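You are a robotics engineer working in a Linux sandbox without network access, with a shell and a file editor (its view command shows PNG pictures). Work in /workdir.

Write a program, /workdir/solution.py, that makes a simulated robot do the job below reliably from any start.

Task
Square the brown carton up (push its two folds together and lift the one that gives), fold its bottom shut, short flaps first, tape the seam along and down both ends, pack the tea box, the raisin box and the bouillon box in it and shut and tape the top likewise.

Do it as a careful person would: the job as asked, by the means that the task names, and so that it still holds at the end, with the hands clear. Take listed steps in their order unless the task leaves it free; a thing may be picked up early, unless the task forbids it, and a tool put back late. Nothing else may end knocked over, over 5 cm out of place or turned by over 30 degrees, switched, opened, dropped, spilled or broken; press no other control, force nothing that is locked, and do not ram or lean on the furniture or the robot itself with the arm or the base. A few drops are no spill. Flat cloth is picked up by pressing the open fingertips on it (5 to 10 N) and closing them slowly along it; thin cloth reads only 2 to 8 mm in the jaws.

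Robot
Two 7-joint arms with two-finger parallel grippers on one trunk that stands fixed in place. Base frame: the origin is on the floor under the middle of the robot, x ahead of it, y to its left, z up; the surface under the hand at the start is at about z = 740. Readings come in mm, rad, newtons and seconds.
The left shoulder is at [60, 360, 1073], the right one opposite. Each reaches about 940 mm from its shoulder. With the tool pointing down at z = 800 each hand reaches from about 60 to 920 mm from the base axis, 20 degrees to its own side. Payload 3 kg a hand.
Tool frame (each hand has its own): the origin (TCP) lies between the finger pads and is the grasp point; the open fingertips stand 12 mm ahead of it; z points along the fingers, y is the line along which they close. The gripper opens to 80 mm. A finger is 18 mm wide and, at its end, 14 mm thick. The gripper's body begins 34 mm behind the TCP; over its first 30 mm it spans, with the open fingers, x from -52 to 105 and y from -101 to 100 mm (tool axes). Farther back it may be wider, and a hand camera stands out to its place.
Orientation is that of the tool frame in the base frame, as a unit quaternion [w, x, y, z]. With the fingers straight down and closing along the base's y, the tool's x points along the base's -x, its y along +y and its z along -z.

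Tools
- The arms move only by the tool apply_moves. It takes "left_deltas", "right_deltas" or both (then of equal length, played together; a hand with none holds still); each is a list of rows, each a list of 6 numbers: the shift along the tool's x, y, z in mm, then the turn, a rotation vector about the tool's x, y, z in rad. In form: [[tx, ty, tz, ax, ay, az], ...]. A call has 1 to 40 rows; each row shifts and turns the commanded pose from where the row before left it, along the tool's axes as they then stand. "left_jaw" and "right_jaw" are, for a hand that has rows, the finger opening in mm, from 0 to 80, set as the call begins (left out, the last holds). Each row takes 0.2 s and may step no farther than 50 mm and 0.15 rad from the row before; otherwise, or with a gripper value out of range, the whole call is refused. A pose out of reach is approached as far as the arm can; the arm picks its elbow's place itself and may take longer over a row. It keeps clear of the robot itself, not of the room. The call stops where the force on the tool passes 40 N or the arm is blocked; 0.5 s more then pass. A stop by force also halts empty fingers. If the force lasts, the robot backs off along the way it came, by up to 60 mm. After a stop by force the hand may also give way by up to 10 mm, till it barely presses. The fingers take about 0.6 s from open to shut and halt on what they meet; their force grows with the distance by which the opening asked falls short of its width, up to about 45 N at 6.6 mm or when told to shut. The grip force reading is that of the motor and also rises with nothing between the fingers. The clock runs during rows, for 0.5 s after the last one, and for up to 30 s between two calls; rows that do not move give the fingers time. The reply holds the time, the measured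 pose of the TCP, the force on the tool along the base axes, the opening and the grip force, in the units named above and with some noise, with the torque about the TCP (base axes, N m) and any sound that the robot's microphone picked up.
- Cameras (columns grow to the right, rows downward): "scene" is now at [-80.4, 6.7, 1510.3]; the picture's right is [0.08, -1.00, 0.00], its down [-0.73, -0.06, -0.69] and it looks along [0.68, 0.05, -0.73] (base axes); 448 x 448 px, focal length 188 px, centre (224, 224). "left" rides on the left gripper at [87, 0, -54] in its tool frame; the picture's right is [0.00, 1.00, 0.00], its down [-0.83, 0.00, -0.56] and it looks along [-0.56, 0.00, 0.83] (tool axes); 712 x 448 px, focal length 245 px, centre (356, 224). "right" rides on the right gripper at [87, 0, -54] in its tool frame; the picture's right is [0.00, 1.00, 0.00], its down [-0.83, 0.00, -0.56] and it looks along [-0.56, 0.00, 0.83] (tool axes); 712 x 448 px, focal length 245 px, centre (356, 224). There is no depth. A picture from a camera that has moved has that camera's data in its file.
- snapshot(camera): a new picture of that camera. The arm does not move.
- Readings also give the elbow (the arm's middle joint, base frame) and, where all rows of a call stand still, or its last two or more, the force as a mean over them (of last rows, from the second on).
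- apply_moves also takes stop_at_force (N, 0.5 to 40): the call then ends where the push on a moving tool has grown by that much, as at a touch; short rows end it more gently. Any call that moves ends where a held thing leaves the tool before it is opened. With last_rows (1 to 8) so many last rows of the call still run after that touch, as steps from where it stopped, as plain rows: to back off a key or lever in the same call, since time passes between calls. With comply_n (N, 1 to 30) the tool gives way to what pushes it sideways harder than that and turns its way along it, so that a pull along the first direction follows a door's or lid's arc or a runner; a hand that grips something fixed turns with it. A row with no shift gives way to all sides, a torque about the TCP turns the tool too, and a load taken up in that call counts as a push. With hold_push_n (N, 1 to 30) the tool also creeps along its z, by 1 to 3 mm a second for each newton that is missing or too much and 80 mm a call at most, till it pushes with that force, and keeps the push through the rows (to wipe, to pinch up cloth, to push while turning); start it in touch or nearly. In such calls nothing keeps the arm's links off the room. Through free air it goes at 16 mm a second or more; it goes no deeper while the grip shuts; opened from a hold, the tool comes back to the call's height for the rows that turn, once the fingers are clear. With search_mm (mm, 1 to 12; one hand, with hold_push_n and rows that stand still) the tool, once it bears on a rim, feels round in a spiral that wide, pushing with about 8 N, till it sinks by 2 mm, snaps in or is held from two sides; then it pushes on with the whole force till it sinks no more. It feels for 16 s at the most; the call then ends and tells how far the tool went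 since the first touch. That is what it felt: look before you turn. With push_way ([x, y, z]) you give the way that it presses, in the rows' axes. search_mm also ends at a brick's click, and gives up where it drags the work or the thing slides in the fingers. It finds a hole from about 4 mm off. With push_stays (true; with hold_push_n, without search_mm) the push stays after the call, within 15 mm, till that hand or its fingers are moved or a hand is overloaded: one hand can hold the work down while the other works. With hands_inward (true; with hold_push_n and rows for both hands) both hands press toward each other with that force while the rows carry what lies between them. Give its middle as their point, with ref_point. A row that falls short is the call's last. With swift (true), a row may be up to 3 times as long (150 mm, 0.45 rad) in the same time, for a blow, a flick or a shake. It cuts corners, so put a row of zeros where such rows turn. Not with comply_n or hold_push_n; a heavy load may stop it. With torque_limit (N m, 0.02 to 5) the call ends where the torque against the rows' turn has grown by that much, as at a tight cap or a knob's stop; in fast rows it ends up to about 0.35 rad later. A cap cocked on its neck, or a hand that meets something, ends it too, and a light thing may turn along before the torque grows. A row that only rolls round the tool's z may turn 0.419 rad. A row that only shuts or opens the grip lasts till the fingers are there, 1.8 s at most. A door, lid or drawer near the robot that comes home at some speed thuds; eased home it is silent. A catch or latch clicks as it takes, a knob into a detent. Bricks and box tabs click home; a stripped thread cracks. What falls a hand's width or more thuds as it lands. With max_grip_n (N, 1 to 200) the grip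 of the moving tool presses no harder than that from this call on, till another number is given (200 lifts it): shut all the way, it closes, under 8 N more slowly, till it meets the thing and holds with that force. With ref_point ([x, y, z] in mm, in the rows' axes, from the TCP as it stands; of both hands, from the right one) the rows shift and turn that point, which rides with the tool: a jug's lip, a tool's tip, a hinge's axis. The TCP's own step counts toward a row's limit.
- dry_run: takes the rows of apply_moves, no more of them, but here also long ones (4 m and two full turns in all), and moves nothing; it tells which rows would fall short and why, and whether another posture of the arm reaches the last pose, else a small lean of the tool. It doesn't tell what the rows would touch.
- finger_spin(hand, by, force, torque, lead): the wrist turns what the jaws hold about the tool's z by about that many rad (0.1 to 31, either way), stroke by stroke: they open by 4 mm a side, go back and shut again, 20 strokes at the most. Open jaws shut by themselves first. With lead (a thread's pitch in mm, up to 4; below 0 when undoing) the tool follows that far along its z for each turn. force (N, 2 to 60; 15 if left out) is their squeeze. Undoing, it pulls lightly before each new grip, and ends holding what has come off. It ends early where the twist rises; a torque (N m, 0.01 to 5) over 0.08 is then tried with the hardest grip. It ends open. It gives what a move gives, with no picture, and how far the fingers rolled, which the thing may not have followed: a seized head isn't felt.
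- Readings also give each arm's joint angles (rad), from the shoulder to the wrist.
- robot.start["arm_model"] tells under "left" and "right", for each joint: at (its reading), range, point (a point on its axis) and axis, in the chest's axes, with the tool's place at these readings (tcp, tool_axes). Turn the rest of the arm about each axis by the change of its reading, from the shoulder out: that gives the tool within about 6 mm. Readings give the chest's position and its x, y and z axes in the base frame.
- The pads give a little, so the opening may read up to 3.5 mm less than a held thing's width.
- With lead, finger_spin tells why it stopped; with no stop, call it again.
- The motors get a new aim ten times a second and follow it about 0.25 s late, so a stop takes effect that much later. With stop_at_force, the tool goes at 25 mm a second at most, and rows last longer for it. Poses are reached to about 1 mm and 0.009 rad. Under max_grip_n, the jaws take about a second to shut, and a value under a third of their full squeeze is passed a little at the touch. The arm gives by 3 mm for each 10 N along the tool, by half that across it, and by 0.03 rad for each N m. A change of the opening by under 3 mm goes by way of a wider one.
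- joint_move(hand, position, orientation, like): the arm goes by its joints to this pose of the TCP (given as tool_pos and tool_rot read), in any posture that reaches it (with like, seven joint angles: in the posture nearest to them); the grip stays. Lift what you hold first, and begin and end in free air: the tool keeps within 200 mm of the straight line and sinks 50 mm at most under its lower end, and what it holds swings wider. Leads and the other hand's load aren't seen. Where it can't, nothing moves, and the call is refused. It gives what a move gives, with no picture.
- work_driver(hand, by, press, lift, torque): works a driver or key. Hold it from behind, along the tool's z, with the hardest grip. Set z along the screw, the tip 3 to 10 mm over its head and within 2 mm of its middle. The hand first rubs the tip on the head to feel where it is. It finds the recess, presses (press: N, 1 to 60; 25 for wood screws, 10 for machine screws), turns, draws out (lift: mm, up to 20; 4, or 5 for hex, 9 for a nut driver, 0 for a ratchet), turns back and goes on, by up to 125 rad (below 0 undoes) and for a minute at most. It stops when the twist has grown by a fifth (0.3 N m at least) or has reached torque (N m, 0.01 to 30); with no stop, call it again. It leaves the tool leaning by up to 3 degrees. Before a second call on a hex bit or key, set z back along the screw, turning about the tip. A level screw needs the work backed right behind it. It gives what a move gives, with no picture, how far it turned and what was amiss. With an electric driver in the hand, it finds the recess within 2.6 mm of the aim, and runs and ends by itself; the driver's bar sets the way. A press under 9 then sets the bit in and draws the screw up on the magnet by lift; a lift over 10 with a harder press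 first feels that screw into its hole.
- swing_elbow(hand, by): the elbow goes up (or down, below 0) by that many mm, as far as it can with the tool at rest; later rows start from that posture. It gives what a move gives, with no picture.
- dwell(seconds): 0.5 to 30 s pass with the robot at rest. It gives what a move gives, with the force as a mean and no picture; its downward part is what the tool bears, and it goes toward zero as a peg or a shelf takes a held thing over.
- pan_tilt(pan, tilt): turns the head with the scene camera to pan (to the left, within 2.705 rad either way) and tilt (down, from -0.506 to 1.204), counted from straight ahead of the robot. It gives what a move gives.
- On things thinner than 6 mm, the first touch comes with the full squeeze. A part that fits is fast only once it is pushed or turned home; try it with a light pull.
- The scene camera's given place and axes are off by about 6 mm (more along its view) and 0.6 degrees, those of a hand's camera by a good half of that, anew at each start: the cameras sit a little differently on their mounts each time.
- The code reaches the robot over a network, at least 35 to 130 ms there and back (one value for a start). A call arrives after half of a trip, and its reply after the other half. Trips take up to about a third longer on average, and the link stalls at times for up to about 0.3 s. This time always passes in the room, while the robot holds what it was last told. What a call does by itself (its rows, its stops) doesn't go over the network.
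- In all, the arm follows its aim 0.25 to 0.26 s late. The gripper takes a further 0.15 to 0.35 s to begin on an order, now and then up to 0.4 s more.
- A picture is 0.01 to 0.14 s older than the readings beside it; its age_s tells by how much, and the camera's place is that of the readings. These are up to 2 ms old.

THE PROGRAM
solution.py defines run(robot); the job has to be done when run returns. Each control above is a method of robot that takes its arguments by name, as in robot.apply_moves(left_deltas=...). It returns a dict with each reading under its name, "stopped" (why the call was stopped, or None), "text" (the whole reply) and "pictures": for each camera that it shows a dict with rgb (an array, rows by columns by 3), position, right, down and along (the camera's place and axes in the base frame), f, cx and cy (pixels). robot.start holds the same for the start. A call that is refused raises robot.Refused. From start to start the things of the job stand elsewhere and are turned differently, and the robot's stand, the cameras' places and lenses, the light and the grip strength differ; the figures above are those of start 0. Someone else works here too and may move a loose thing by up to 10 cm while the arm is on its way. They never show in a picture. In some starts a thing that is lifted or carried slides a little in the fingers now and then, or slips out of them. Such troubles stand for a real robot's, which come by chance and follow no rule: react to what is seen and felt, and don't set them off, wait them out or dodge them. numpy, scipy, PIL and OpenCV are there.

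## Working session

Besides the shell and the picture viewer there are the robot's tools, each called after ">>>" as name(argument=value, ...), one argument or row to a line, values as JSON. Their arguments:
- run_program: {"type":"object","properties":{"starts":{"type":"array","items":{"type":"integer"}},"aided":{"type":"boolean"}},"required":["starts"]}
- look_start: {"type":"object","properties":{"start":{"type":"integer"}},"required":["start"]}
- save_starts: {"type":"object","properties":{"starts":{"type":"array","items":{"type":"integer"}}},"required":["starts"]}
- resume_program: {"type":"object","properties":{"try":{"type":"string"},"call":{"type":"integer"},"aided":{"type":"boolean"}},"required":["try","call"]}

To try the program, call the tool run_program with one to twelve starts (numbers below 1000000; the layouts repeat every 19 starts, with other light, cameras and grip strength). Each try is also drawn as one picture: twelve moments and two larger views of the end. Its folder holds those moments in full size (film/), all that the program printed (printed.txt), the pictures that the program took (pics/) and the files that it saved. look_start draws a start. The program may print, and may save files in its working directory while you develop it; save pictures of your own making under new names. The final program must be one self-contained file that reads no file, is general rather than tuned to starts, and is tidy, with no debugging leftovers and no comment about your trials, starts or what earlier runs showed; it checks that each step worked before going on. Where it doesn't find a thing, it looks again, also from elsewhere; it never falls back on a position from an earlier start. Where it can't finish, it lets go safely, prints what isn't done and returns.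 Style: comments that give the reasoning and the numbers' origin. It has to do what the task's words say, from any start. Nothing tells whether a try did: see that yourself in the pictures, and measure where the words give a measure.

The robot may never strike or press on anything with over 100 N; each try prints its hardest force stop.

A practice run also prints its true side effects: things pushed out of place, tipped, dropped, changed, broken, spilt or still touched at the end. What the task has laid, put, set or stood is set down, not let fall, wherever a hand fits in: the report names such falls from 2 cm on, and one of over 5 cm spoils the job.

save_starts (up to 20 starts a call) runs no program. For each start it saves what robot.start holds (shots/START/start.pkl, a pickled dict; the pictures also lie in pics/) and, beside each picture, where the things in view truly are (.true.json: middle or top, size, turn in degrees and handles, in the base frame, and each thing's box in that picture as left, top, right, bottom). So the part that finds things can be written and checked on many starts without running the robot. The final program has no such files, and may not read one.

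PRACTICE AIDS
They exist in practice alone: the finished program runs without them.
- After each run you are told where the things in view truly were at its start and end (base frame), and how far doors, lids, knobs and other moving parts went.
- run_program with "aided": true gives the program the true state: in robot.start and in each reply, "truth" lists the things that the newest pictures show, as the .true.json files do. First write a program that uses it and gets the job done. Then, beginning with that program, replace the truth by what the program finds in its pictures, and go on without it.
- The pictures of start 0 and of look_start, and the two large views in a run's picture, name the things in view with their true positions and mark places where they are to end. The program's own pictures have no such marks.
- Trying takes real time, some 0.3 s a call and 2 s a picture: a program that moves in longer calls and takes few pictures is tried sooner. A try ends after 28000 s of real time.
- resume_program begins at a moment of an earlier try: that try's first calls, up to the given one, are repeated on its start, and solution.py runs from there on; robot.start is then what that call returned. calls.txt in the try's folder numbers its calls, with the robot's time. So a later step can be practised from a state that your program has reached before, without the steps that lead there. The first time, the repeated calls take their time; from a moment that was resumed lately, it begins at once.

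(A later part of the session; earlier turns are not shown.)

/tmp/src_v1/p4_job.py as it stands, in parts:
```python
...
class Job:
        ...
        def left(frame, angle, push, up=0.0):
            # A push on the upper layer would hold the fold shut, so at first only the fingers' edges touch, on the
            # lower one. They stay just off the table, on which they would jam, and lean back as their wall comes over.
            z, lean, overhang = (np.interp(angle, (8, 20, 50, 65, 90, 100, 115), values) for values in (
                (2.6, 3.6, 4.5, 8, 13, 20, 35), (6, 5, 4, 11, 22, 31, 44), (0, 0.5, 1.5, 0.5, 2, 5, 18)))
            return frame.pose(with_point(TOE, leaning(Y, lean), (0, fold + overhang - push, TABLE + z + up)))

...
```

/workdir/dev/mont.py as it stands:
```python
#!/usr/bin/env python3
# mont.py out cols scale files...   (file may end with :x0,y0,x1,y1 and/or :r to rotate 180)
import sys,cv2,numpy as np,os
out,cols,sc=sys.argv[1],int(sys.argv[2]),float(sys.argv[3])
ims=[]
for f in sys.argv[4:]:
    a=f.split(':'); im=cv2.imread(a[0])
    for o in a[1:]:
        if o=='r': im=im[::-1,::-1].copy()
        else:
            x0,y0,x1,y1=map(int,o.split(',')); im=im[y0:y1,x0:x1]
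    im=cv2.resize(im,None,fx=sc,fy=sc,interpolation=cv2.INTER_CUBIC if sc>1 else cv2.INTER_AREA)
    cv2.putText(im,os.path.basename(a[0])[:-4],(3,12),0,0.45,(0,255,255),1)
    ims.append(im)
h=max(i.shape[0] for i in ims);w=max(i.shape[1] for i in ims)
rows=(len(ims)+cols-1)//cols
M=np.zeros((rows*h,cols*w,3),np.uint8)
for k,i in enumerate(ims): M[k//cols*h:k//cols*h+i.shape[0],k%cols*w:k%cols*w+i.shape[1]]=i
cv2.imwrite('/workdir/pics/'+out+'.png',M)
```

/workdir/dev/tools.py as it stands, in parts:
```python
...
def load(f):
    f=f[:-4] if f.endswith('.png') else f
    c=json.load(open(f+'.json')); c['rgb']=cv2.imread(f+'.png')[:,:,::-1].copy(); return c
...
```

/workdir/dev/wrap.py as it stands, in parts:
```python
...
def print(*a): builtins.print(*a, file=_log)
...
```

View /workdir/pics/v1.png

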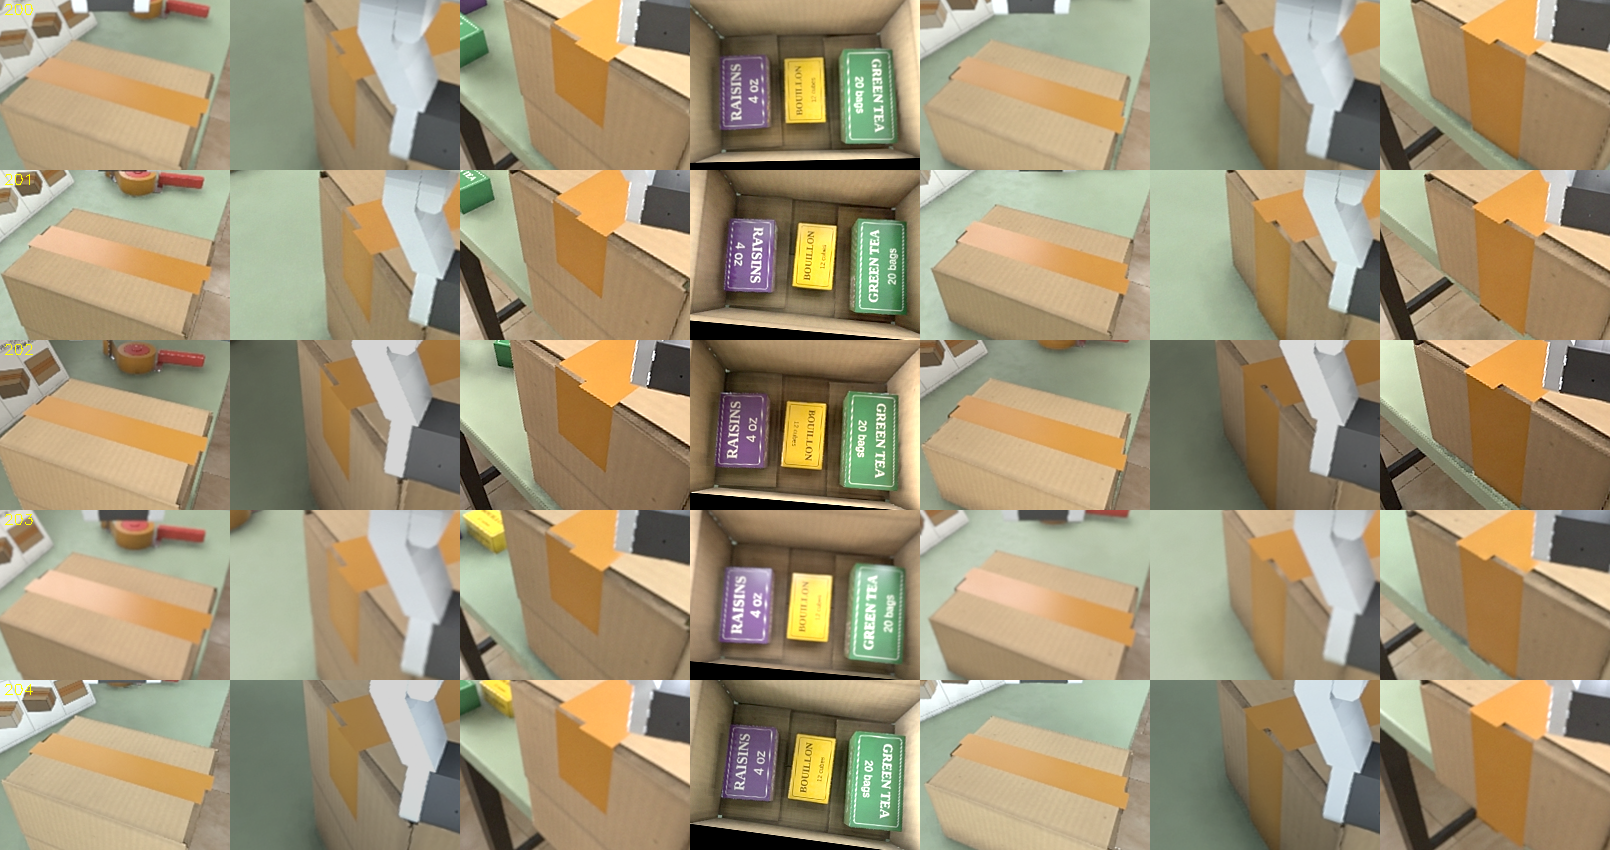

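View /workdir/pics/v2.png

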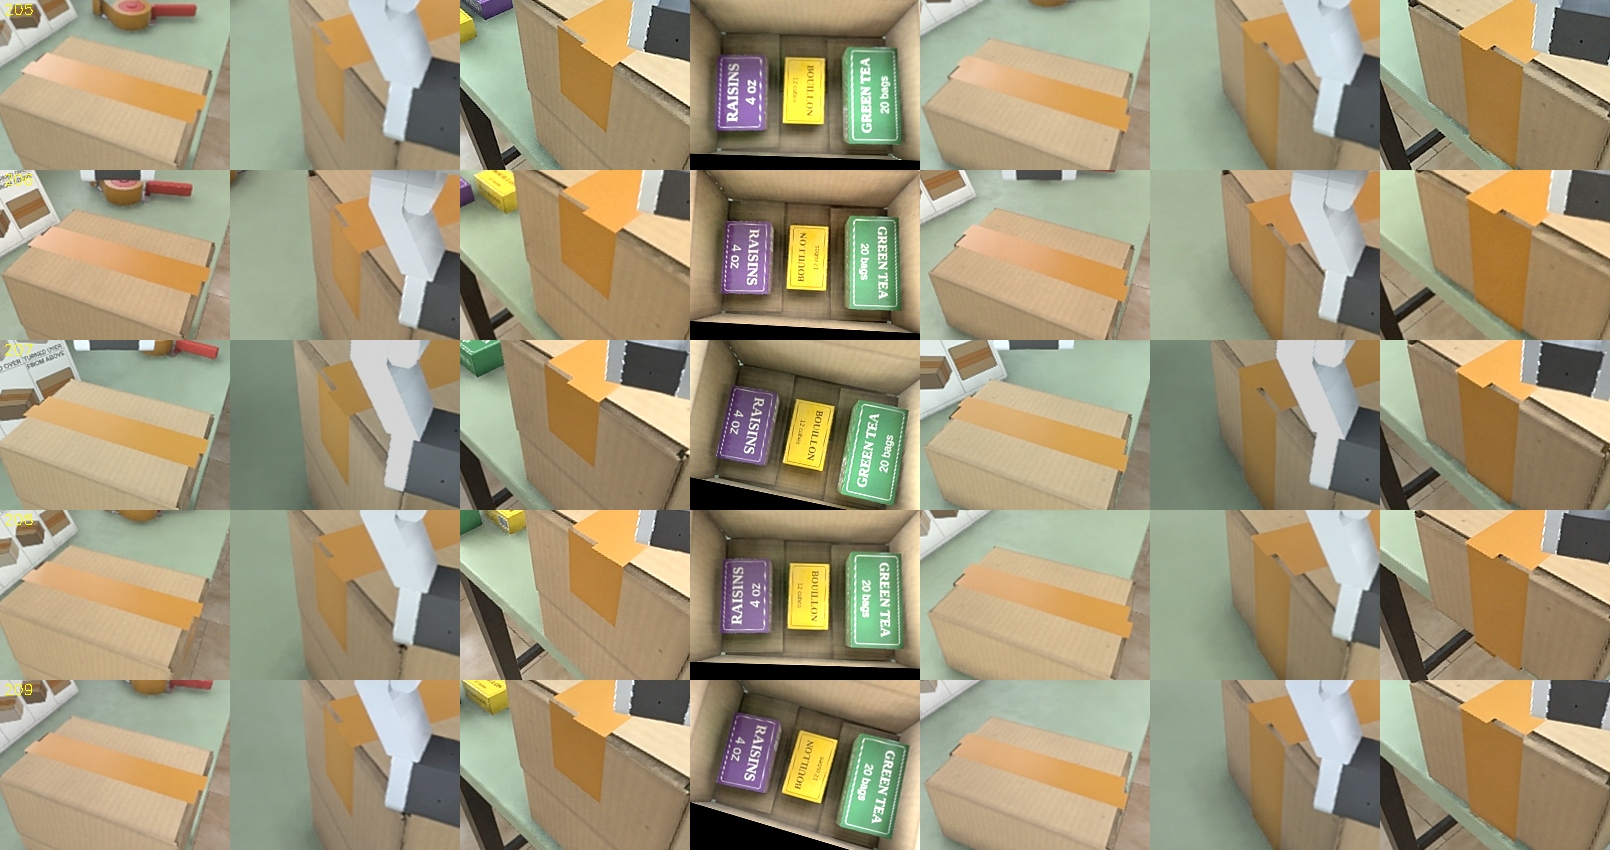

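>>> run_program(
  starts=[210,211,212,213,214,215,216,217,218,219],
  aided=false,
)

```text
start 210: the program ran to its end; ended at 681 s after 314 calls; force stops 0; side effects: none; picture: runs/096_start210/film.png
truly, at the start (base frame, mm): brown carton middle [773.0, -269.0, 742.0], turned -111.0 degrees; tea box middle [723.0, 14.0, 760.0], turned 32.0 degrees; brown carton inside top [731.0, -253.0, 818.0], turned -111.0 degrees; raisin box middle [832.0, -16.0, 755.0], turned -99.0 degrees; bouillon box middle [746.0, 189.0, 756.0], turned 85.0 degrees; brown carton back bottom flap middle [635.0, -376.0, 751.0], turned to 0.0 degrees (shut 90.0, open 0.0); brown carton back wall middle [718.0, -409.0, 751.0], turned to 178.0 degrees (shut 90.0, open 0.0); brown carton front bottom flap middle [690.0, -237.0, 742.0], turned to 0.0 degrees (shut 90.0, open 0.0); brown carton left bottom flap middle [705.0, -210.0, 748.0], turned to 0.0 degrees (shut 90.0, open 0.0); brown carton left wall middle [784.0, -241.0, 748.0], turned to 2.0 degrees (shut 90.0, open 0.0); brown carton back top flap middle [801.0, -441.0, 751.0], turned to 0.0 degrees (shut 90.0, open 0.0); brown carton front top flap middle [856.0, -302.0, 742.0], turned to 0.0 degrees (shut 90.0, open 0.0); brown carton left top flap middle [863.0, -272.0, 748.0], turned to 0.0 degrees (shut 90.0, open 0.0)
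truly, at the end (base frame, mm): brown carton middle [665.0, 53.0, 792.0], turned 0.0 degrees; brown carton front top flap middle [665.0, 14.0, 843.0], turned to 90.3 degrees (shut 90.0, open 0.0); brown carton back top flap middle [671.0, -63.0, 843.0], turned to 90.1 degrees (shut 90.0, open 0.0); brown carton left top flap middle [600.0, -23.0, 839.0], turned to 90.0 degrees (shut 90.0, open 0.0); brown carton back wall middle [671.0, -101.0, 792.0], turned to 92.6 degrees (shut 90.0, open 0.0); brown carton right top flap middle [737.0, -26.0, 839.0], turned to 90.0 degrees (shut 90.0, open 0.0); brown carton left wall middle [561.0, -24.0, 792.0], turned to 87.4 degrees (shut 90.0, open 0.0); brown carton right wall middle [775.0, -25.0, 792.0], turned to 87.4 degrees (shut 90.0, open 0.0)
truly, parts that move: brown carton back bottom flap turns from 90 (shut) to 0 (open) degrees: 0 at the start, -0.6 to 90.3 on the way, 90 at the end; brown carton back wall turns from 90 (shut) to 0 (open) degrees: 178 at the start, 47.2 to 178 on the way, 92.6 at the end; brown carton front bottom flap turns from 90 (shut) to 0 (open) degrees: 0 at the start, -1 to 90.3 on the way, 90 at the end; brown carton left bottom flap turns from 90 (shut) to 0 (open) degrees: 0 at the start, 0 to 113.6 on the way, 89.7 at the end; brown carton left wall turns from 90 (shut) to 0 (open) degrees: 2 at the start, 2 to 132.8 on the way, 87.4 at the end; brown carton back top flap turns from 90 (shut) to 0 (open) degrees: 0 at the start, -0.7 to 90.3 on the way, 90.1 at the end; brown carton front top flap turns from 90 (shut) to 0 (open) degrees: 0 at the start, -125.7 to 90.3 on the way, 90.3 at the end; brown carton left top flap turns from 90 (shut) to 0 (open) degrees: 0 at the start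, -117 to 114.4 on the way, 90 at the end
The carton is packed and taped.

start 211: the program ran to its end; ended at 838 s after 387 calls; force stops 1, the hardest at 44 N; side effects: give tea was dropped, not set down; picture: runs/096_start211/film.png
truly, at the start (base frame, mm): brown carton middle [651.0, -151.0, 742.0], turned -89.0 degrees; tea box middle [619.0, 147.0, 760.0], turned -176.0 degrees; brown carton inside top [606.0, -152.0, 818.0], turned -89.0 degrees; raisin box middle [745.0, 49.0, 755.0], turned 168.0 degrees; bouillon box middle [765.0, 165.0, 756.0], turned -156.0 degrees; brown carton back wall middle [655.0, -301.0, 751.0], turned to 178.0 degrees (shut 90.0, open 0.0); brown carton back bottom flap middle [566.0, -303.0, 751.0], turned to 0.0 degrees (shut 90.0, open 0.0); brown carton front bottom flap middle [562.0, -153.0, 742.0], turned to 0.0 degrees (shut 90.0, open 0.0); brown carton left wall middle [650.0, -121.0, 748.0], turned to 2.0 degrees (shut 90.0, open 0.0); brown carton back top flap middle [744.0, -298.0, 751.0], turned to 0.0 degrees (shut 90.0, open 0.0); brown carton left bottom flap middle [565.0, -123.0, 748.0], turned to 0.0 degrees (shut 90.0, open 0.0); brown carton front top flap middle [740.0, -149.0, 742.0], turned to 0.0 degrees (shut 90.0, open 0.0); brown carton left top flap middle [735.0, -119.0, 748.0], turned to 0.0 degrees (shut 90.0, open 0.0); red tape gun middle [768.0, -516.0, 769.0], turned 24.0 degrees
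truly, at the end (base frame, mm): brown carton middle [641.0, 49.0, 792.0], turned 0.0 degrees; brown carton front top flap middle [641.0, 11.0, 843.0], turned to 90.3 degrees (shut 90.0, open 0.0); brown carton back top flap middle [648.0, -67.0, 843.0], turned to 90.1 degrees (shut 90.0, open 0.0); brown carton left top flap middle [576.0, -26.0, 839.0], turned to 90.0 degrees (shut 90.0, open 0.0); brown carton back wall middle [648.0, -105.0, 792.0], turned to 92.6 degrees (shut 90.0, open 0.0); brown carton right top flap middle [713.0, -30.0, 839.0], turned to 90.0 degrees (shut 90.0, open 0.0); brown carton left wall middle [537.0, -28.0, 792.0], turned to 87.4 degrees (shut 90.0, open 0.0); brown carton right wall middle [751.0, -28.0, 792.0], turned to 87.4 degrees (shut 90.0, open 0.0)
truly, parts that move: brown carton back wall turns from 90 (shut) to 0 (open) degrees: 178 at the start, 45.5 to 178 on the way, 92.6 at the end; brown carton back bottom flap turns from 90 (shut) to 0 (open) degrees: 0 at the start, -0.7 to 90.3 on the way, 90 at the end; brown carton front bottom flap turns from 90 (shut) to 0 (open) degrees: 0 at the start, -1.1 to 90.3 on the way, 90 at the end; brown carton left wall turns from 90 (shut) to 0 (open) degrees: 2 at the start, 2 to 134.5 on the way, 87.4 at the end; brown carton back top flap turns from 90 (shut) to 0 (open) degrees: 0 at the start, -1 to 90.3 on the way, 90.1 at the end; brown carton left bottom flap turns from 90 (shut) to 0 (open) degrees: 0 at the start, 0 to 111.1 on the way, 89.7 at the end; brown carton front top flap turns from 90 (shut) to 0 (open) degrees: 0 at the start, -127.2 to 90.3 on the way, 90.3 at the end; brown carton left top flap turns from 90 (shut) to 0 (open) degrees: 0 at the start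, -118.1 to 114.4 on the way, 90 at the end
Trying again to pack the raisin box: stopped in row 20 (left hand): the force on the tool passed its limit at 44 N (the readings are from after the stop); the commanded pose is now the measured one
The raisin box stays in the carton as it fell.
Something slipped out of the right hand.
The carton is packed and taped.

start 212: the program ran to its end; ended at 687 s after 323 calls; force stops 0; side effects: none; picture: runs/096_start212/film.png
truly, at the start (base frame, mm): brown carton middle [690.0, -118.0, 742.0], turned -78.0 degrees; tea box middle [629.0, 177.0, 760.0], turned 78.0 degrees; brown carton inside top [646.0, -127.0, 818.0], turned -78.0 degrees; raisin box middle [734.0, 77.0, 755.0], turned 23.0 degrees; bouillon box middle [729.0, 185.0, 756.0], turned -151.0 degrees; brown carton back bottom flap middle [634.0, -283.0, 751.0], turned to 0.0 degrees (shut 90.0, open 0.0); brown carton back wall middle [721.0, -264.0, 751.0], turned to 178.0 degrees (shut 90.0, open 0.0); brown carton front bottom flap middle [603.0, -136.0, 742.0], turned to 0.0 degrees (shut 90.0, open 0.0); brown carton back top flap middle [808.0, -246.0, 751.0], turned to 0.0 degrees (shut 90.0, open 0.0); brown carton left bottom flap middle [601.0, -106.0, 748.0], turned to 0.0 degrees (shut 90.0, open 0.0); brown carton left wall middle [684.0, -88.0, 748.0], turned to 2.0 degrees (shut 90.0, open 0.0); red tape gun middle [736.0, -501.0, 769.0], turned 15.0 degrees; brown carton front top flap middle [777.0, -99.0, 742.0], turned to 0.0 degrees (shut 90.0, open 0.0); brown carton left top flap middle [767.0, -71.0, 748.0], turned to 0.0 degrees (shut 90.0, open 0.0)
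truly, at the end (base frame, mm): brown carton middle [638.0, 50.0, 792.0], turned 1.0 degrees; brown carton front top flap middle [639.0, 11.0, 843.0], turned to 90.3 degrees (shut 90.0, open 0.0); brown carton back top flap middle [646.0, -66.0, 843.0], turned to 90.1 degrees (shut 90.0, open 0.0); brown carton left top flap middle [574.0, -27.0, 839.0], turned to 90.0 degrees (shut 90.0, open 0.0); brown carton back wall middle [647.0, -104.0, 792.0], turned to 92.6 degrees (shut 90.0, open 0.0); brown carton right top flap middle [711.0, -28.0, 839.0], turned to 90.0 degrees (shut 90.0, open 0.0); brown carton left wall middle [536.0, -29.0, 792.0], turned to 87.4 degrees (shut 90.0, open 0.0); brown carton right wall middle [749.0, -26.0, 792.0], turned to 87.4 degrees (shut 90.0, open 0.0)
truly, parts that move: brown carton back bottom flap turns from 90 (shut) to 0 (open) degrees: 0 at the start, -0.9 to 90.3 on the way, 90 at the end; brown carton back wall turns from 90 (shut) to 0 (open) degrees: 178 at the start, 48 to 178 on the way, 92.6 at the end; brown carton front bottom flap turns from 90 (shut) to 0 (open) degrees: 0 at the start, -0.9 to 90.3 on the way, 90 at the end; brown carton back top flap turns from 90 (shut) to 0 (open) degrees: 0 at the start, -0.9 to 90.3 on the way, 90.1 at the end; brown carton left bottom flap turns from 90 (shut) to 0 (open) degrees: 0 at the start, 0 to 114 on the way, 89.7 at the end; brown carton left wall turns from 90 (shut) to 0 (open) degrees: 2 at the start, 2 to 132 on the way, 87.4 at the end; brown carton front top flap turns from 90 (shut) to 0 (open) degrees: 0 at the start, -127.7 to 90.3 on the way, 90.3 at the end; brown carton left top flap turns from 90 (shut) to 0 (open) degrees: 0 at the start, -120.1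 to 112.7 on the way, 90 at the end
The carton is packed and taped.

start 213: the program ran to its end; ended at 663 s after 311 calls; force stops 0; side effects: none; picture: runs/096_start213/film.png
truly, at the start (base frame, mm): brown carton middle [748.0, -197.0, 742.0], turned -114.0 degrees; tea box middle [828.0, 200.0, 760.0], turned 73.0 degrees; brown carton inside top [707.0, -179.0, 818.0], turned -114.0 degrees; raisin box middle [820.0, 20.0, 755.0], turned 123.0 degrees; bouillon box middle [609.0, 25.0, 756.0], turned 47.0 degrees; brown carton back bottom flap middle [607.0, -299.0, 751.0], turned to 0.0 degrees (shut 90.0, open 0.0); brown carton right bottom flap middle [599.0, -328.0, 744.0], turned to -0.0 degrees (shut 90.0, open 0.0); brown carton back wall middle [688.0, -334.0, 751.0], turned to 178.0 degrees (shut 90.0, open 0.0); brown carton front bottom flap middle [667.0, -161.0, 742.0], turned to 0.0 degrees (shut 90.0, open 0.0); brown carton left bottom flap middle [682.0, -135.0, 748.0], turned to 0.0 degrees (shut 90.0, open 0.0); brown carton back top flap middle [770.0, -369.0, 751.0], turned to 0.0 degrees (shut 90.0, open 0.0); brown carton left wall middle [760.0, -169.0, 748.0], turned to 2.0 degrees (shut 90.0, open 0.0); brown carton front top flap middle [830.0, -232.0, 742.0], turned to 0.0 degrees (shut 90.0, open 0.0); brown carton left top flap middle [838.0, -203.0, 748.0], turned to 0.0 degrees (shut 90.0, open 0.0); red tape gun middle [754.0, -566.0, 769.0], turned 10.0 degrees
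truly, at the end (base frame, mm): brown carton middle [642.0, 49.0, 792.0], turned 0.0 degrees; brown carton front top flap middle [642.0, 11.0, 843.0], turned to 90.3 degrees (shut 90.0, open 0.0); brown carton back top flap middle [649.0, -66.0, 843.0], turned to 90.1 degrees (shut 90.0, open 0.0); brown carton left top flap middle [577.0, -26.0, 839.0], turned to 90.0 degrees (shut 90.0, open 0.0); brown carton back wall middle [649.0, -105.0, 792.0], turned to 92.6 degrees (shut 90.0, open 0.0); brown carton right top flap middle [714.0, -29.0, 839.0], turned to 90.0 degrees (shut 90.0, open 0.0); brown carton left wall middle [539.0, -28.0, 792.0], turned to 87.4 degrees (shut 90.0, open 0.0); brown carton right wall middle [752.0, -28.0, 792.0], turned to 87.4 degrees (shut 90.0, open 0.0)
truly, parts that move: brown carton back bottom flap turns from 90 (shut) to 0 (open) degrees: 0 at the start, -0.9 to 90.3 on the way, 90 at the end; brown carton right bottom flap turns from 90 (shut) to 0 (open) degrees: -0 at the start, -0 to 113.9 on the way, 89.7 at the end; brown carton back wall turns from 90 (shut) to 0 (open) degrees: 178 at the start, 46.9 to 178 on the way, 92.6 at the end; brown carton front bottom flap turns from 90 (shut) to 0 (open) degrees: 0 at the start, -0.8 to 90.3 on the way, 90 at the end; brown carton left bottom flap turns from 90 (shut) to 0 (open) degrees: 0 at the start, 0 to 113.8 on the way, 89.7 at the end; brown carton back top flap turns from 90 (shut) to 0 (open) degrees: 0 at the start, -1.1 to 90.3 on the way, 90.1 at the end; brown carton left wall turns from 90 (shut) to 0 (open) degrees: 2 at the start, 2 to 133.1 on the way, 87.4 at the end; brown carton front top flap turns from 90 (shut) to 0 (open) degrees: 0 at the start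, -125.4 to 90.3 on the way, 90.3 at the end
The carton is packed and taped.

start 214: the program ran to its end; ended at 649 s after 306 calls; force stops 0; side effects: none; picture: runs/096_start214/film.png
truly, at the start (base frame, mm): brown carton middle [720.0, -195.0, 742.0], turned -90.0 degrees; tea box middle [591.0, 68.0, 760.0], turned 70.0 degrees; brown carton inside top [675.0, -195.0, 818.0], turned -90.0 degrees; raisin box middle [767.0, 200.0, 755.0], turned 56.0 degrees; bouillon box middle [791.0, 104.0, 756.0], turned 174.0 degrees; brown carton front bottom flap middle [631.0, -195.0, 742.0], turned to 0.0 degrees (shut 90.0, open 0.0); brown carton back bottom flap middle [631.0, -345.0, 751.0], turned to 0.0 degrees (shut 90.0, open 0.0); brown carton left bottom flap middle [635.0, -165.0, 748.0], turned to 0.0 degrees (shut 90.0, open 0.0); brown carton left wall middle [720.0, -165.0, 748.0], turned to 2.0 degrees (shut 90.0, open 0.0); brown carton back wall middle [720.0, -345.0, 751.0], turned to 178.0 degrees (shut 90.0, open 0.0); brown carton left top flap middle [805.0, -165.0, 748.0], turned to 0.0 degrees (shut 90.0, open 0.0); brown carton front top flap middle [809.0, -195.0, 742.0], turned to 0.0 degrees (shut 90.0, open 0.0); brown carton back top flap middle [809.0, -345.0, 751.0], turned to 0.0 degrees (shut 90.0, open 0.0)
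truly, at the end (base frame, mm): brown carton middle [641.0, 52.0, 792.0], turned 0.0 degrees; brown carton front top flap middle [642.0, 13.0, 843.0], turned to 90.3 degrees (shut 90.0, open 0.0); brown carton back top flap middle [649.0, -64.0, 843.0], turned to 90.1 degrees (shut 90.0, open 0.0); brown carton left top flap middle [576.0, -24.0, 839.0], turned to 90.0 degrees (shut 90.0, open 0.0); brown carton back wall middle [649.0, -102.0, 792.0], turned to 92.6 degrees (shut 90.0, open 0.0); brown carton right top flap middle [714.0, -26.0, 839.0], turned to 90.0 degrees (shut 90.0, open 0.0); brown carton left wall middle [538.0, -26.0, 792.0], turned to 87.4 degrees (shut 90.0, open 0.0); brown carton right wall middle [752.0, -24.0, 792.0], turned to 87.4 degrees (shut 90.0, open 0.0)
truly, parts that move: brown carton front bottom flap turns from 90 (shut) to 0 (open) degrees: 0 at the start, -1.2 to 90.3 on the way, 90 at the end; brown carton back bottom flap turns from 90 (shut) to 0 (open) degrees: 0 at the start, -0.9 to 90.3 on the way, 90 at the end; brown carton left bottom flap turns from 90 (shut) to 0 (open) degrees: 0 at the start, 0 to 111.4 on the way, 89.7 at the end; brown carton left wall turns from 90 (shut) to 0 (open) degrees: 2 at the start, 2 to 134.1 on the way, 87.4 at the end; brown carton back wall turns from 90 (shut) to 0 (open) degrees: 178 at the start, 45.9 to 178 on the way, 92.6 at the end; brown carton left top flap turns from 90 (shut) to 0 (open) degrees: 0 at the start, -118 to 117.6 on the way, 90 at the end; brown carton front top flap turns from 90 (shut) to 0 (open) degrees: 0 at the start, -126.4 to 90.3 on the way, 90.3 at the end; brown carton back top flap turns from 90 (shut) to 0 (open) degrees: 0 at the start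, -1 to 90.3 on the way, 90.1 at the end
The carton is packed and taped.

start 215: the program ran to its end; ended at 664 s after 318 calls; force stops 0; side effects: none; picture: runs/096_start215/film.png
truly, at the start (base frame, mm): brown carton middle [665.0, -10.0, 742.0], turned -94.0 degrees; tea box middle [907.0, 113.0, 760.0], turned -10.0 degrees; brown carton inside top [620.0, -7.0, 818.0], turned -94.0 degrees; raisin box middle [873.0, 258.0, 755.0], turned 142.0 degrees; bouillon box middle [665.0, 230.0, 756.0], turned 61.0 degrees; brown carton back bottom flap middle [565.0, -153.0, 751.0], turned to 0.0 degrees (shut 90.0, open 0.0); brown carton back wall middle [653.0, -160.0, 751.0], turned to 178.0 degrees (shut 90.0, open 0.0); brown carton back top flap middle [742.0, -166.0, 751.0], turned to 0.0 degrees (shut 90.0, open 0.0); brown carton front bottom flap middle [576.0, -3.0, 742.0], turned to 0.0 degrees (shut 90.0, open 0.0); brown carton left bottom flap middle [582.0, 26.0, 748.0], turned to 0.0 degrees (shut 90.0, open 0.0); brown carton left wall middle [667.0, 20.0, 748.0], turned to 2.0 degrees (shut 90.0, open 0.0); brown carton front top flap middle [753.0, -17.0, 742.0], turned to 0.0 degrees (shut 90.0, open 0.0); brown carton left top flap middle [752.0, 14.0, 748.0], turned to 0.0 degrees (shut 90.0, open 0.0); red tape gun middle [774.0, -449.0, 769.0], turned 34.0 degrees
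truly, at the end (base frame, mm): brown carton middle [639.0, 49.0, 792.0], turned 0.0 degrees; brown carton front top flap middle [639.0, 10.0, 843.0], turned to 90.3 degrees (shut 90.0, open 0.0); brown carton back top flap middle [645.0, -67.0, 843.0], turned to 90.1 degrees (shut 90.0, open 0.0); brown carton left top flap middle [574.0, -26.0, 839.0], turned to 90.0 degrees (shut 90.0, open 0.0); brown carton back wall middle [645.0, -105.0, 792.0], turned to 92.5 degrees (shut 90.0, open 0.0); brown carton right top flap middle [711.0, -30.0, 839.0], turned to 90.0 degrees (shut 90.0, open 0.0); brown carton left wall middle [536.0, -28.0, 792.0], turned to 87.5 degrees (shut 90.0, open 0.0); brown carton right wall middle [749.0, -29.0, 792.0], turned to 87.5 degrees (shut 90.0, open 0.0); red tape gun middle [777.0, -447.0, 769.0], turned 34.0 degrees
truly, parts that move: brown carton back bottom flap turns from 90 (shut) to 0 (open) degrees: 0 at the start, -1.2 to 90.3 on the way, 90 at the end; brown carton back wall turns from 90 (shut) to 0 (open) degrees: 178 at the start, 47.4 to 178 on the way, 92.5 at the end; brown carton back top flap turns from 90 (shut) to 0 (open) degrees: 0 at the start, -0.9 to 90.3 on the way, 90.1 at the end; brown carton front bottom flap turns from 90 (shut) to 0 (open) degrees: 0 at the start, -1 to 90.3 on the way, 90 at the end; brown carton left bottom flap turns from 90 (shut) to 0 (open) degrees: 0 at the start, 0 to 114.8 on the way, 89.7 at the end; brown carton left wall turns from 90 (shut) to 0 (open) degrees: 2 at the start, 2 to 132.6 on the way, 87.5 at the end; brown carton front top flap turns from 90 (shut) to 0 (open) degrees: 0 at the start, -128.2 to 90.3 on the way, 90.3 at the end; brown carton left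 top flap turns from 90 (shut) to 0 (open) degrees: 0 at the start, -116 to 115.6 on the way, 90 at the end
The carton is packed and taped.

start 216: the program ran to its end; ended at 680 s after 327 calls; force stops 0; side effects: none; picture: runs/096_start216/film.png
truly, at the start (base frame, mm): tea box middle [632.0, 131.0, 760.0], turned 120.0 degrees; brown carton inside top [794.0, -224.0, 818.0], turned -159.0 degrees; raisin box middle [727.0, -18.0, 755.0], turned 151.0 degrees; bouillon box middle [773.0, 170.0, 756.0], turned 154.0 degrees; brown carton back wall middle [670.0, -320.0, 751.0], turned to 178.0 degrees (shut 90.0, open 0.0); brown carton back bottom flap middle [638.0, -237.0, 751.0], turned to 0.0 degrees (shut 90.0, open 0.0); brown carton right wall middle [642.0, -331.0, 744.0], turned to 2.0 degrees (shut 90.0, open 0.0); brown carton right bottom flap middle [611.0, -252.0, 744.0], turned to -0.0 degrees (shut 90.0, open 0.0); brown carton back top flap middle [703.0, -403.0, 751.0], turned to 0.0 degrees (shut 90.0, open 0.0); brown carton front bottom flap middle [778.0, -183.0, 742.0], turned to 0.0 degrees (shut 90.0, open 0.0); brown carton left wall middle [838.0, -255.0, 748.0], turned to 2.0 degrees (shut 90.0, open 0.0); brown carton left bottom flap middle [807.0, -176.0, 748.0], turned to 0.0 degrees (shut 90.0, open 0.0); brown carton front top flap middle [842.0, -348.0, 742.0], turned to 0.0 degrees (shut 90.0, open 0.0); brown carton left top flap middle [869.0, -334.0, 748.0], turned to 0.0 degrees (shut 90.0, open 0.0); red tape gun middle [790.0, -616.0, 769.0], turned 29.0 degrees
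truly, at the end (base frame, mm): brown carton middle [641.0, 51.0, 792.0], turned 0.0 degrees; brown carton front top flap middle [641.0, 13.0, 843.0], turned to 90.3 degrees (shut 90.0, open 0.0); brown carton back top flap middle [648.0, -64.0, 843.0], turned to 90.1 degrees (shut 90.0, open 0.0); brown carton left top flap middle [576.0, -24.0, 839.0], turned to 90.0 degrees (shut 90.0, open 0.0); brown carton back wall middle [648.0, -102.0, 792.0], turned to 92.6 degrees (shut 90.0, open 0.0); brown carton right top flap middle [713.0, -27.0, 839.0], turned to 90.0 degrees (shut 90.0, open 0.0); brown carton left wall middle [538.0, -26.0, 792.0], turned to 87.4 degrees (shut 90.0, open 0.0); brown carton right wall middle [752.0, -25.0, 792.0], turned to 87.4 degrees (shut 90.0, open 0.0)
truly, parts that move: brown carton back wall turns from 90 (shut) to 0 (open) degrees: 178 at the start, 46.3 to 178 on the way, 92.6 at the end; brown carton back bottom flap turns from 90 (shut) to 0 (open) degrees: 0 at the start, -1.4 to 90.3 on the way, 90 at the end; brown carton right wall turns from 90 (shut) to 0 (open) degrees: 2 at the start, 2 to 133.7 on the way, 87.4 at the end; brown carton right bottom flap turns from 90 (shut) to 0 (open) degrees: -0 at the start, -0 to 114.5 on the way, 89.7 at the end; brown carton back top flap turns from 90 (shut) to 0 (open) degrees: 0 at the start, -1 to 90.3 on the way, 90.1 at the end; brown carton front bottom flap turns from 90 (shut) to 0 (open) degrees: 0 at the start, -1.1 to 90.3 on the way, 90 at the end; brown carton left wall turns from 90 (shut) to 0 (open) degrees: 2 at the start, 2 to 133.7 on the way, 87.4 at the end; brown carton left bottom flap turns from 90 (shut) to 0 (open) degrees: 0 at the start,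 0 to 113.6 on the way, 89.7 at the end
The carton is packed and taped.

start 217: the program ran to its end; ended at 721 s after 335 calls; force stops 0; side effects: none; picture: runs/096_start217/film.png
truly, at the start (base frame, mm): brown carton middle [646.0, -267.0, 742.0], turned -66.0 degrees; tea box middle [647.0, 83.0, 760.0], turned 167.0 degrees; brown carton inside top [605.0, -285.0, 818.0], turned -66.0 degrees; raisin box middle [622.0, -84.0, 755.0], turned -161.0 degrees; bouillon box middle [772.0, 46.0, 756.0], turned 171.0 degrees; brown carton front bottom flap middle [564.0, -302.0, 742.0], turned to 0.0 degrees (shut 90.0, open 0.0); brown carton back bottom flap middle [624.0, -440.0, 751.0], turned to 0.0 degrees (shut 90.0, open 0.0); brown carton left bottom flap middle [556.0, -273.0, 748.0], turned to 0.0 degrees (shut 90.0, open 0.0); brown carton left wall middle [633.0, -239.0, 748.0], turned to 2.0 degrees (shut 90.0, open 0.0); brown carton back wall middle [706.0, -404.0, 751.0], turned to 178.0 degrees (shut 90.0, open 0.0); brown carton left top flap middle [711.0, -205.0, 748.0], turned to 0.0 degrees (shut 90.0, open 0.0)
truly, at the end (base frame, mm): brown carton middle [641.0, 50.0, 792.0], turned 1.0 degrees; brown carton front top flap middle [641.0, 12.0, 843.0], turned to 90.3 degrees (shut 90.0, open 0.0); brown carton back top flap middle [649.0, -65.0, 843.0], turned to 90.1 degrees (shut 90.0, open 0.0); brown carton left top flap middle [577.0, -26.0, 839.0], turned to 90.0 degrees (shut 90.0, open 0.0); brown carton back wall middle [649.0, -103.0, 792.0], turned to 92.6 degrees (shut 90.0, open 0.0); brown carton right top flap middle [714.0, -27.0, 839.0], turned to 90.0 degrees (shut 90.0, open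 0.0); brown carton left wall middle [538.0, -28.0, 792.0], turned to 87.4 degrees (shut 90.0, open 0.0); brown carton right wall middle [752.0, -25.0, 792.0], turned to 87.4 degrees (shut 90.0, open 0.0); leaflet middle [977.0, -199.0, 873.0], turned -81.0 degrees
truly, parts that move: brown carton front bottom flap turns from 90 (shut) to 0 (open) degrees: 0 at the start, -1.4 to 90.3 on the way, 90 at the end; brown carton back bottom flap turns from 90 (shut) to 0 (open) degrees: 0 at the start, -1.4 to 90.3 on the way, 90 at the end; brown carton left bottom flap turns from 90 (shut) to 0 (open) degrees: 0 at the start, 0 to 116.2 on the way, 89.7 at the end; brown carton left wall turns from 90 (shut) to 0 (open) degrees: 2 at the start, 2 to 134 on the way, 87.4 at the end; brown carton back wall turns from 90 (shut) to 0 (open) degrees: 178 at the start, 46 to 178 on the way, 92.6 at the end; brown carton left top flap turns from 90 (shut) to 0 (open) degrees: 0 at the start, -115.9 to 112.9 on the way, 90 at the end; brown carton front top flap turns from 90 (shut) to 0 (open) degrees: 0 at the start, -126.2 to 90.3 on the way, 90.3 at the end; brown carton back top flap turns from 90 (shut) to 0 (open) degrees: 0 at the start, -0.9 to 90.3 on the way, 90.1 at the end
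Cut short: the carton rises flat
Trying again to open the carton: the carton fell flat again
The carton is packed and taped.

start 218: the program ran to its end; ended at 695 s after 328 calls; force stops 0; side effects: none; picture: runs/096_start218/film.png
truly, at the start (base frame, mm): tea box middle [590.0, -45.0, 760.0], turned -165.0 degrees; brown carton inside top [797.0, -232.0, 818.0], turned -172.0 degrees; raisin box middle [793.0, -64.0, 755.0], turned -75.0 degrees; bouillon box middle [754.0, 132.0, 756.0], turned 164.0 degrees; brown carton right top flap middle [637.0, -385.0, 744.0], turned to -0.0 degrees (shut 90.0, open 0.0); brown carton back top flap middle [667.0, -385.0, 751.0], turned to 0.0 degrees (shut 90.0, open 0.0); brown carton right wall middle [625.0, -301.0, 744.0], turned to 2.0 degrees (shut 90.0, open 0.0); brown carton back wall middle [655.0, -297.0, 751.0], turned to 178.0 degrees (shut 90.0, open 0.0); brown carton right bottom flap middle [613.0, -217.0, 744.0], turned to -0.0 degrees (shut 90.0, open 0.0); brown carton back bottom flap middle [642.0, -209.0, 751.0], turned to 0.0 degrees (shut 90.0, open 0.0); brown carton front top flap middle [816.0, -364.0, 742.0], turned to 0.0 degrees (shut 90.0, open 0.0); brown carton left top flap middle [845.0, -356.0, 748.0], turned to 0.0 degrees (shut 90.0, open 0.0); brown carton left wall middle [833.0, -271.0, 748.0], turned to 2.0 degrees (shut 90.0, open 0.0); red tape gun middle [754.0, -666.0, 769.0], turned 10.0 degrees
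truly, at the end (base frame, mm): brown carton middle [642.0, 50.0, 792.0], turned 0.0 degrees; brown carton front top flap middle [643.0, 12.0, 843.0], turned to 90.3 degrees (shut 90.0, open 0.0); brown carton back top flap middle [650.0, -65.0, 843.0], turned to 90.2 degrees (shut 90.0, open 0.0); brown carton left top flap middle [577.0, -26.0, 839.0], turned to 90.0 degrees (shut 90.0, open 0.0); brown carton back wall middle [650.0, -104.0, 792.0], turned to 92.6 degrees (shut 90.0, open 0.0); brown carton right top flap middle [715.0, -28.0, 839.0], turned to 90.0 degrees (shut 90.0, open 0.0); brown carton left wall middle [539.0, -28.0, 792.0], turned to 87.4 degrees (shut 90.0, open 0.0); brown carton right wall middle [753.0, -26.0, 792.0], turned to 87.4 degrees (shut 90.0, open 0.0)
truly, parts that move: brown carton right top flap turns from 90 (shut) to 0 (open) degrees: -0 at the start, -117.1 to 110.2 on the way, 90 at the end; brown carton back top flap turns from 90 (shut) to 0 (open) degrees: 0 at the start, -0.6 to 90.3 on the way, 90.2 at the end; brown carton right wall turns from 90 (shut) to 0 (open) degrees: 2 at the start, 2 to 133.2 on the way, 87.4 at the end; brown carton back wall turns from 90 (shut) to 0 (open) degrees: 178 at the start, 46.8 to 178 on the way, 92.6 at the end; brown carton right bottom flap turns from 90 (shut) to 0 (open) degrees: -0 at the start, -0 to 116.7 on the way, 89.7 at the end; brown carton back bottom flap turns from 90 (shut) to 0 (open) degrees: 0 at the start, -0.7 to 90.3 on the way, 90 at the end; brown carton front top flap turns from 90 (shut) to 0 (open) degrees: 0 at the start, -127.9 to 90.3 on the way, 90.3 at the end; brown carton left top flap turns from 90 (shut) to 0 (open) degrees: 0 at the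 start, -117.8 to 112.8 on the way, 90 at the end
The carton is packed and taped.

start 219: the program ran to its end; ended at 706 s after 334 calls; force stops 0; side effects: none; picture: runs/096_start219/film.png
truly, at the start (base frame, mm): brown carton middle [689.0, -179.0, 742.0], turned -83.0 degrees; tea box middle [648.0, 134.0, 760.0], turned 91.0 degrees; brown carton inside top [645.0, -184.0, 818.0], turned -83.0 degrees; raisin box middle [791.0, 62.0, 755.0], turned -11.0 degrees; bouillon box middle [601.0, 7.0, 756.0], turned -8.0 degrees; brown carton front bottom flap middle [601.0, -190.0, 742.0], turned to 0.0 degrees (shut 90.0, open 0.0); brown carton back bottom flap middle [619.0, -339.0, 751.0], turned to 0.0 degrees (shut 90.0, open 0.0); brown carton left bottom flap middle [601.0, -159.0, 748.0], turned to 0.0 degrees (shut 90.0, open 0.0); brown carton left wall middle [685.0, -149.0, 748.0], turned to 2.0 degrees (shut 90.0, open 0.0); brown carton back wall middle [707.0, -328.0, 751.0], turned to 178.0 degrees (shut 90.0, open 0.0); brown carton left top flap middle [770.0, -139.0, 748.0], turned to 0.0 degrees (shut 90.0, open 0.0); brown carton front top flap middle [777.0, -168.0, 742.0], turned to 0.0 degrees (shut 90.0, open 0.0); brown carton back top flap middle [795.0, -317.0, 751.0], turned to 0.0 degrees (shut 90.0, open 0.0)
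truly, at the end (base frame, mm): brown carton middle [632.0, 53.0, 792.0], turned 1.0 degrees; brown carton front top flap middle [633.0, 15.0, 843.0], turned to 90.3 degrees (shut 90.0, open 0.0); brown carton back top flap middle [642.0, -62.0, 843.0], turned to 90.1 degrees (shut 90.0, open 0.0); brown carton left top flap middle [569.0, -23.0, 839.0], turned to 90.0 degrees (shut 90.0, open 0.0); brown carton back wall middle [642.0, -100.0, 792.0], turned to 92.6 degrees (shut 90.0, open 0.0); brown carton right top flap middle [706.0, -23.0, 839.0], turned to 90.0 degrees (shut 90.0, open 0.0); brown carton left wall middle [531.0, -26.0, 792.0], turned to 87.4 degrees (shut 90.0, open 0.0); brown carton right wall middle [744.0, -21.0, 792.0], turned to 87.4 degrees (shut 90.0, open 0.0)
truly, parts that move: brown carton front bottom flap turns from 90 (shut) to 0 (open) degrees: 0 at the start, -0.7 to 90.3 on the way, 90 at the end; brown carton back bottom flap turns from 90 (shut) to 0 (open) degrees: 0 at the start, -0.8 to 90.3 on the way, 90 at the end; brown carton left bottom flap turns from 90 (shut) to 0 (open) degrees: 0 at the start, 0 to 112.3 on the way, 89.7 at the end; brown carton left wall turns from 90 (shut) to 0 (open) degrees: 2 at the start, 2 to 133.3 on the way, 87.4 at the end; brown carton back wall turns from 90 (shut) to 0 (open) degrees: 178 at the start, 46.7 to 178 on the way, 92.6 at the end; brown carton left top flap turns from 90 (shut) to 0 (open) degrees: 0 at the start, -117.8 to 111 on the way, 90 at the end; brown carton front top flap turns from 90 (shut) to 0 (open) degrees: 0 at the start, -128.3 to 90.3 on the way, 90.3 at the end; brown carton back top flap turns from 90 (shut) to 0 (open) degrees: 0 at the start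, -1.1 to 90.3 on the way, 90.1 at the end
Something slipped out of the right hand.
Something slipped out of the right hand.
Something slipped out of the right hand.
The carton is packed and taped.
```

```bash
cd /workdir; python3 - <<'EOF'
import glob,json,os
fs=[]
for f in sorted(glob.glob('runs/096_start211/pics/*left.json')):
    j=json.load(open(f)); n=int(os.path.basename(f)[:3])
    if n>215 and n<400: print(n,j['position'],end='; ')
    if abs(j['position'][2]-1054)<5 and j['along'][0]>0.3 and n>100: fs.append(f[:-5]+'.png:190,130,520,448')
os.system('python3 dev/mont.py m 5 0.9 '+' '.join(fs))
EOF
```

```text
217 [538.3, 198.4, 1063.0]; 221 [575.6, 460.1, 964.1]; 234 [537.7, 200.6, 1063.4]; 236 [606.0, -30.3, 1054.6]; 240 [575.0, 349.6, 953.8]; 253 [539.0, 200.7, 1062.5]; 257 [537.6, 198.4, 1062.4]; 259 [613.0, -33.8, 1052.3]; 262 [538.7, 200.4, 1062.9]; 264 [613.2, -32.8, 1054.2]; 271 [540.9, 198.3, 1061.8]; 273 [612.8, -30.9, 1052.9]; 281 [537.2, 197.9, 1060.1]; 283 [613.3, -31.7, 1050.6]; 289 [537.5, 198.3, 1060.6]; 291 [613.7, -33.7, 1052.1]; 299 [537.5, 196.4, 1059.7]; 301 [615.3, -32.4, 1054.5]; 307 [540.4, 198.6, 1060.1]; 310 [614.7, -33.2, 1052.5]; 317 [538.0, 198.6, 1059.2]; 319 [614.4, -32.9, 1054.3]; 327 [537.1, 198.7, 1060.1]; 329 [613.3, -31.8, 1055.2]; 335 [655.1, 462.9, 953.3]; 347 [539.0, 199.5, 1063.1]; 349 [615.2, -31.0, 1053.5]; 355 [538.5, 198.7, 1063.9]; 365 [538.9, 198.6, 1063.7]; 
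```

View /workdir/pics/m.png

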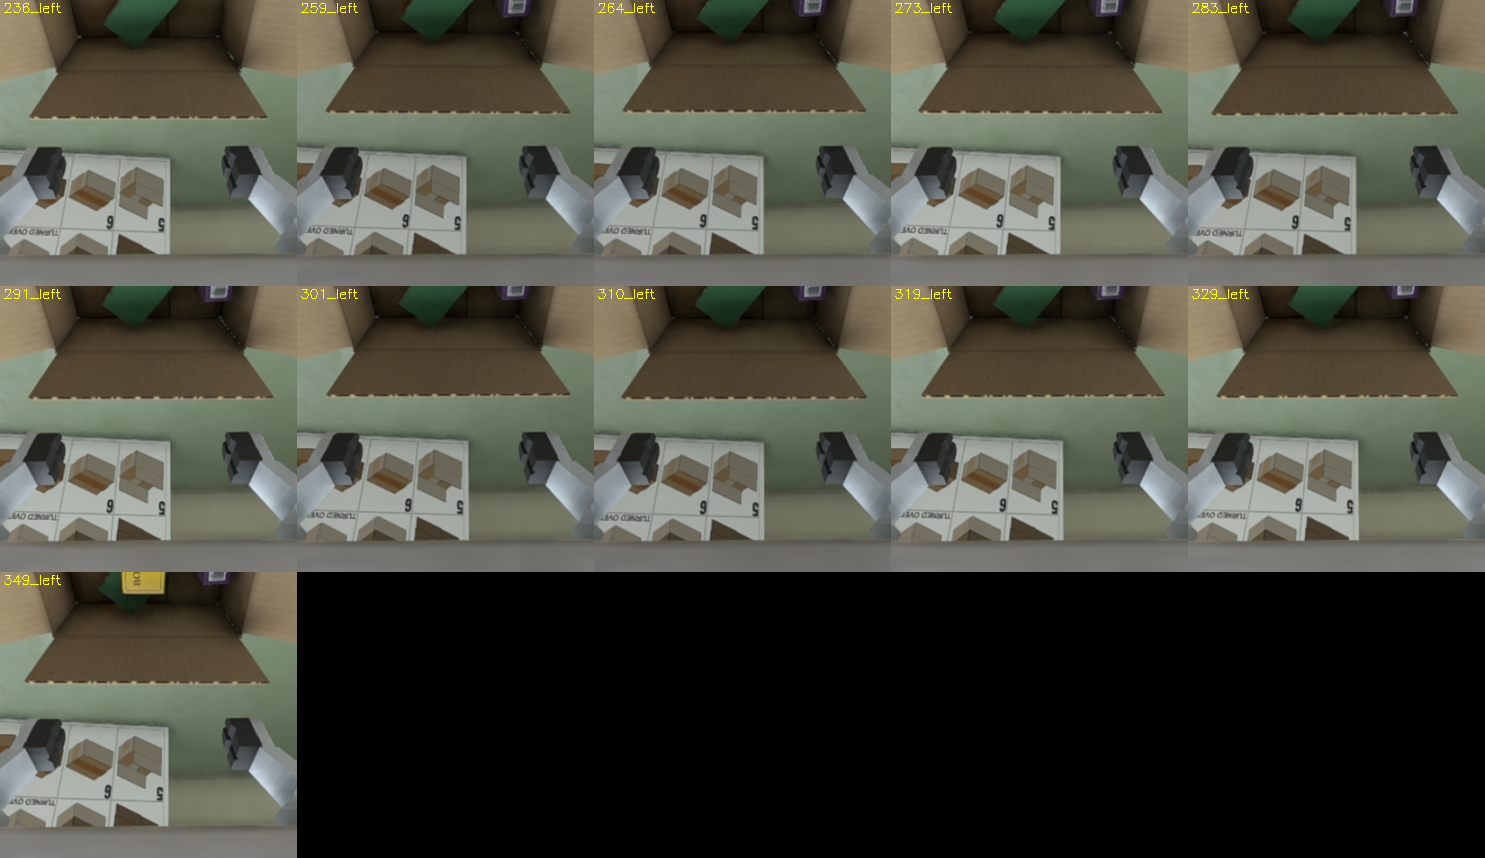

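```bash
cd /workdir && P=runs/096_start211/pics; python3 dev/mont.py m 3 0.75 $P/221_left.png $P/236_left.png $P/240_left.png $P/259_left.png $P/335_left.png $P/349_left.png; python3 dev/build.py 15
```

```text
(no output)
```

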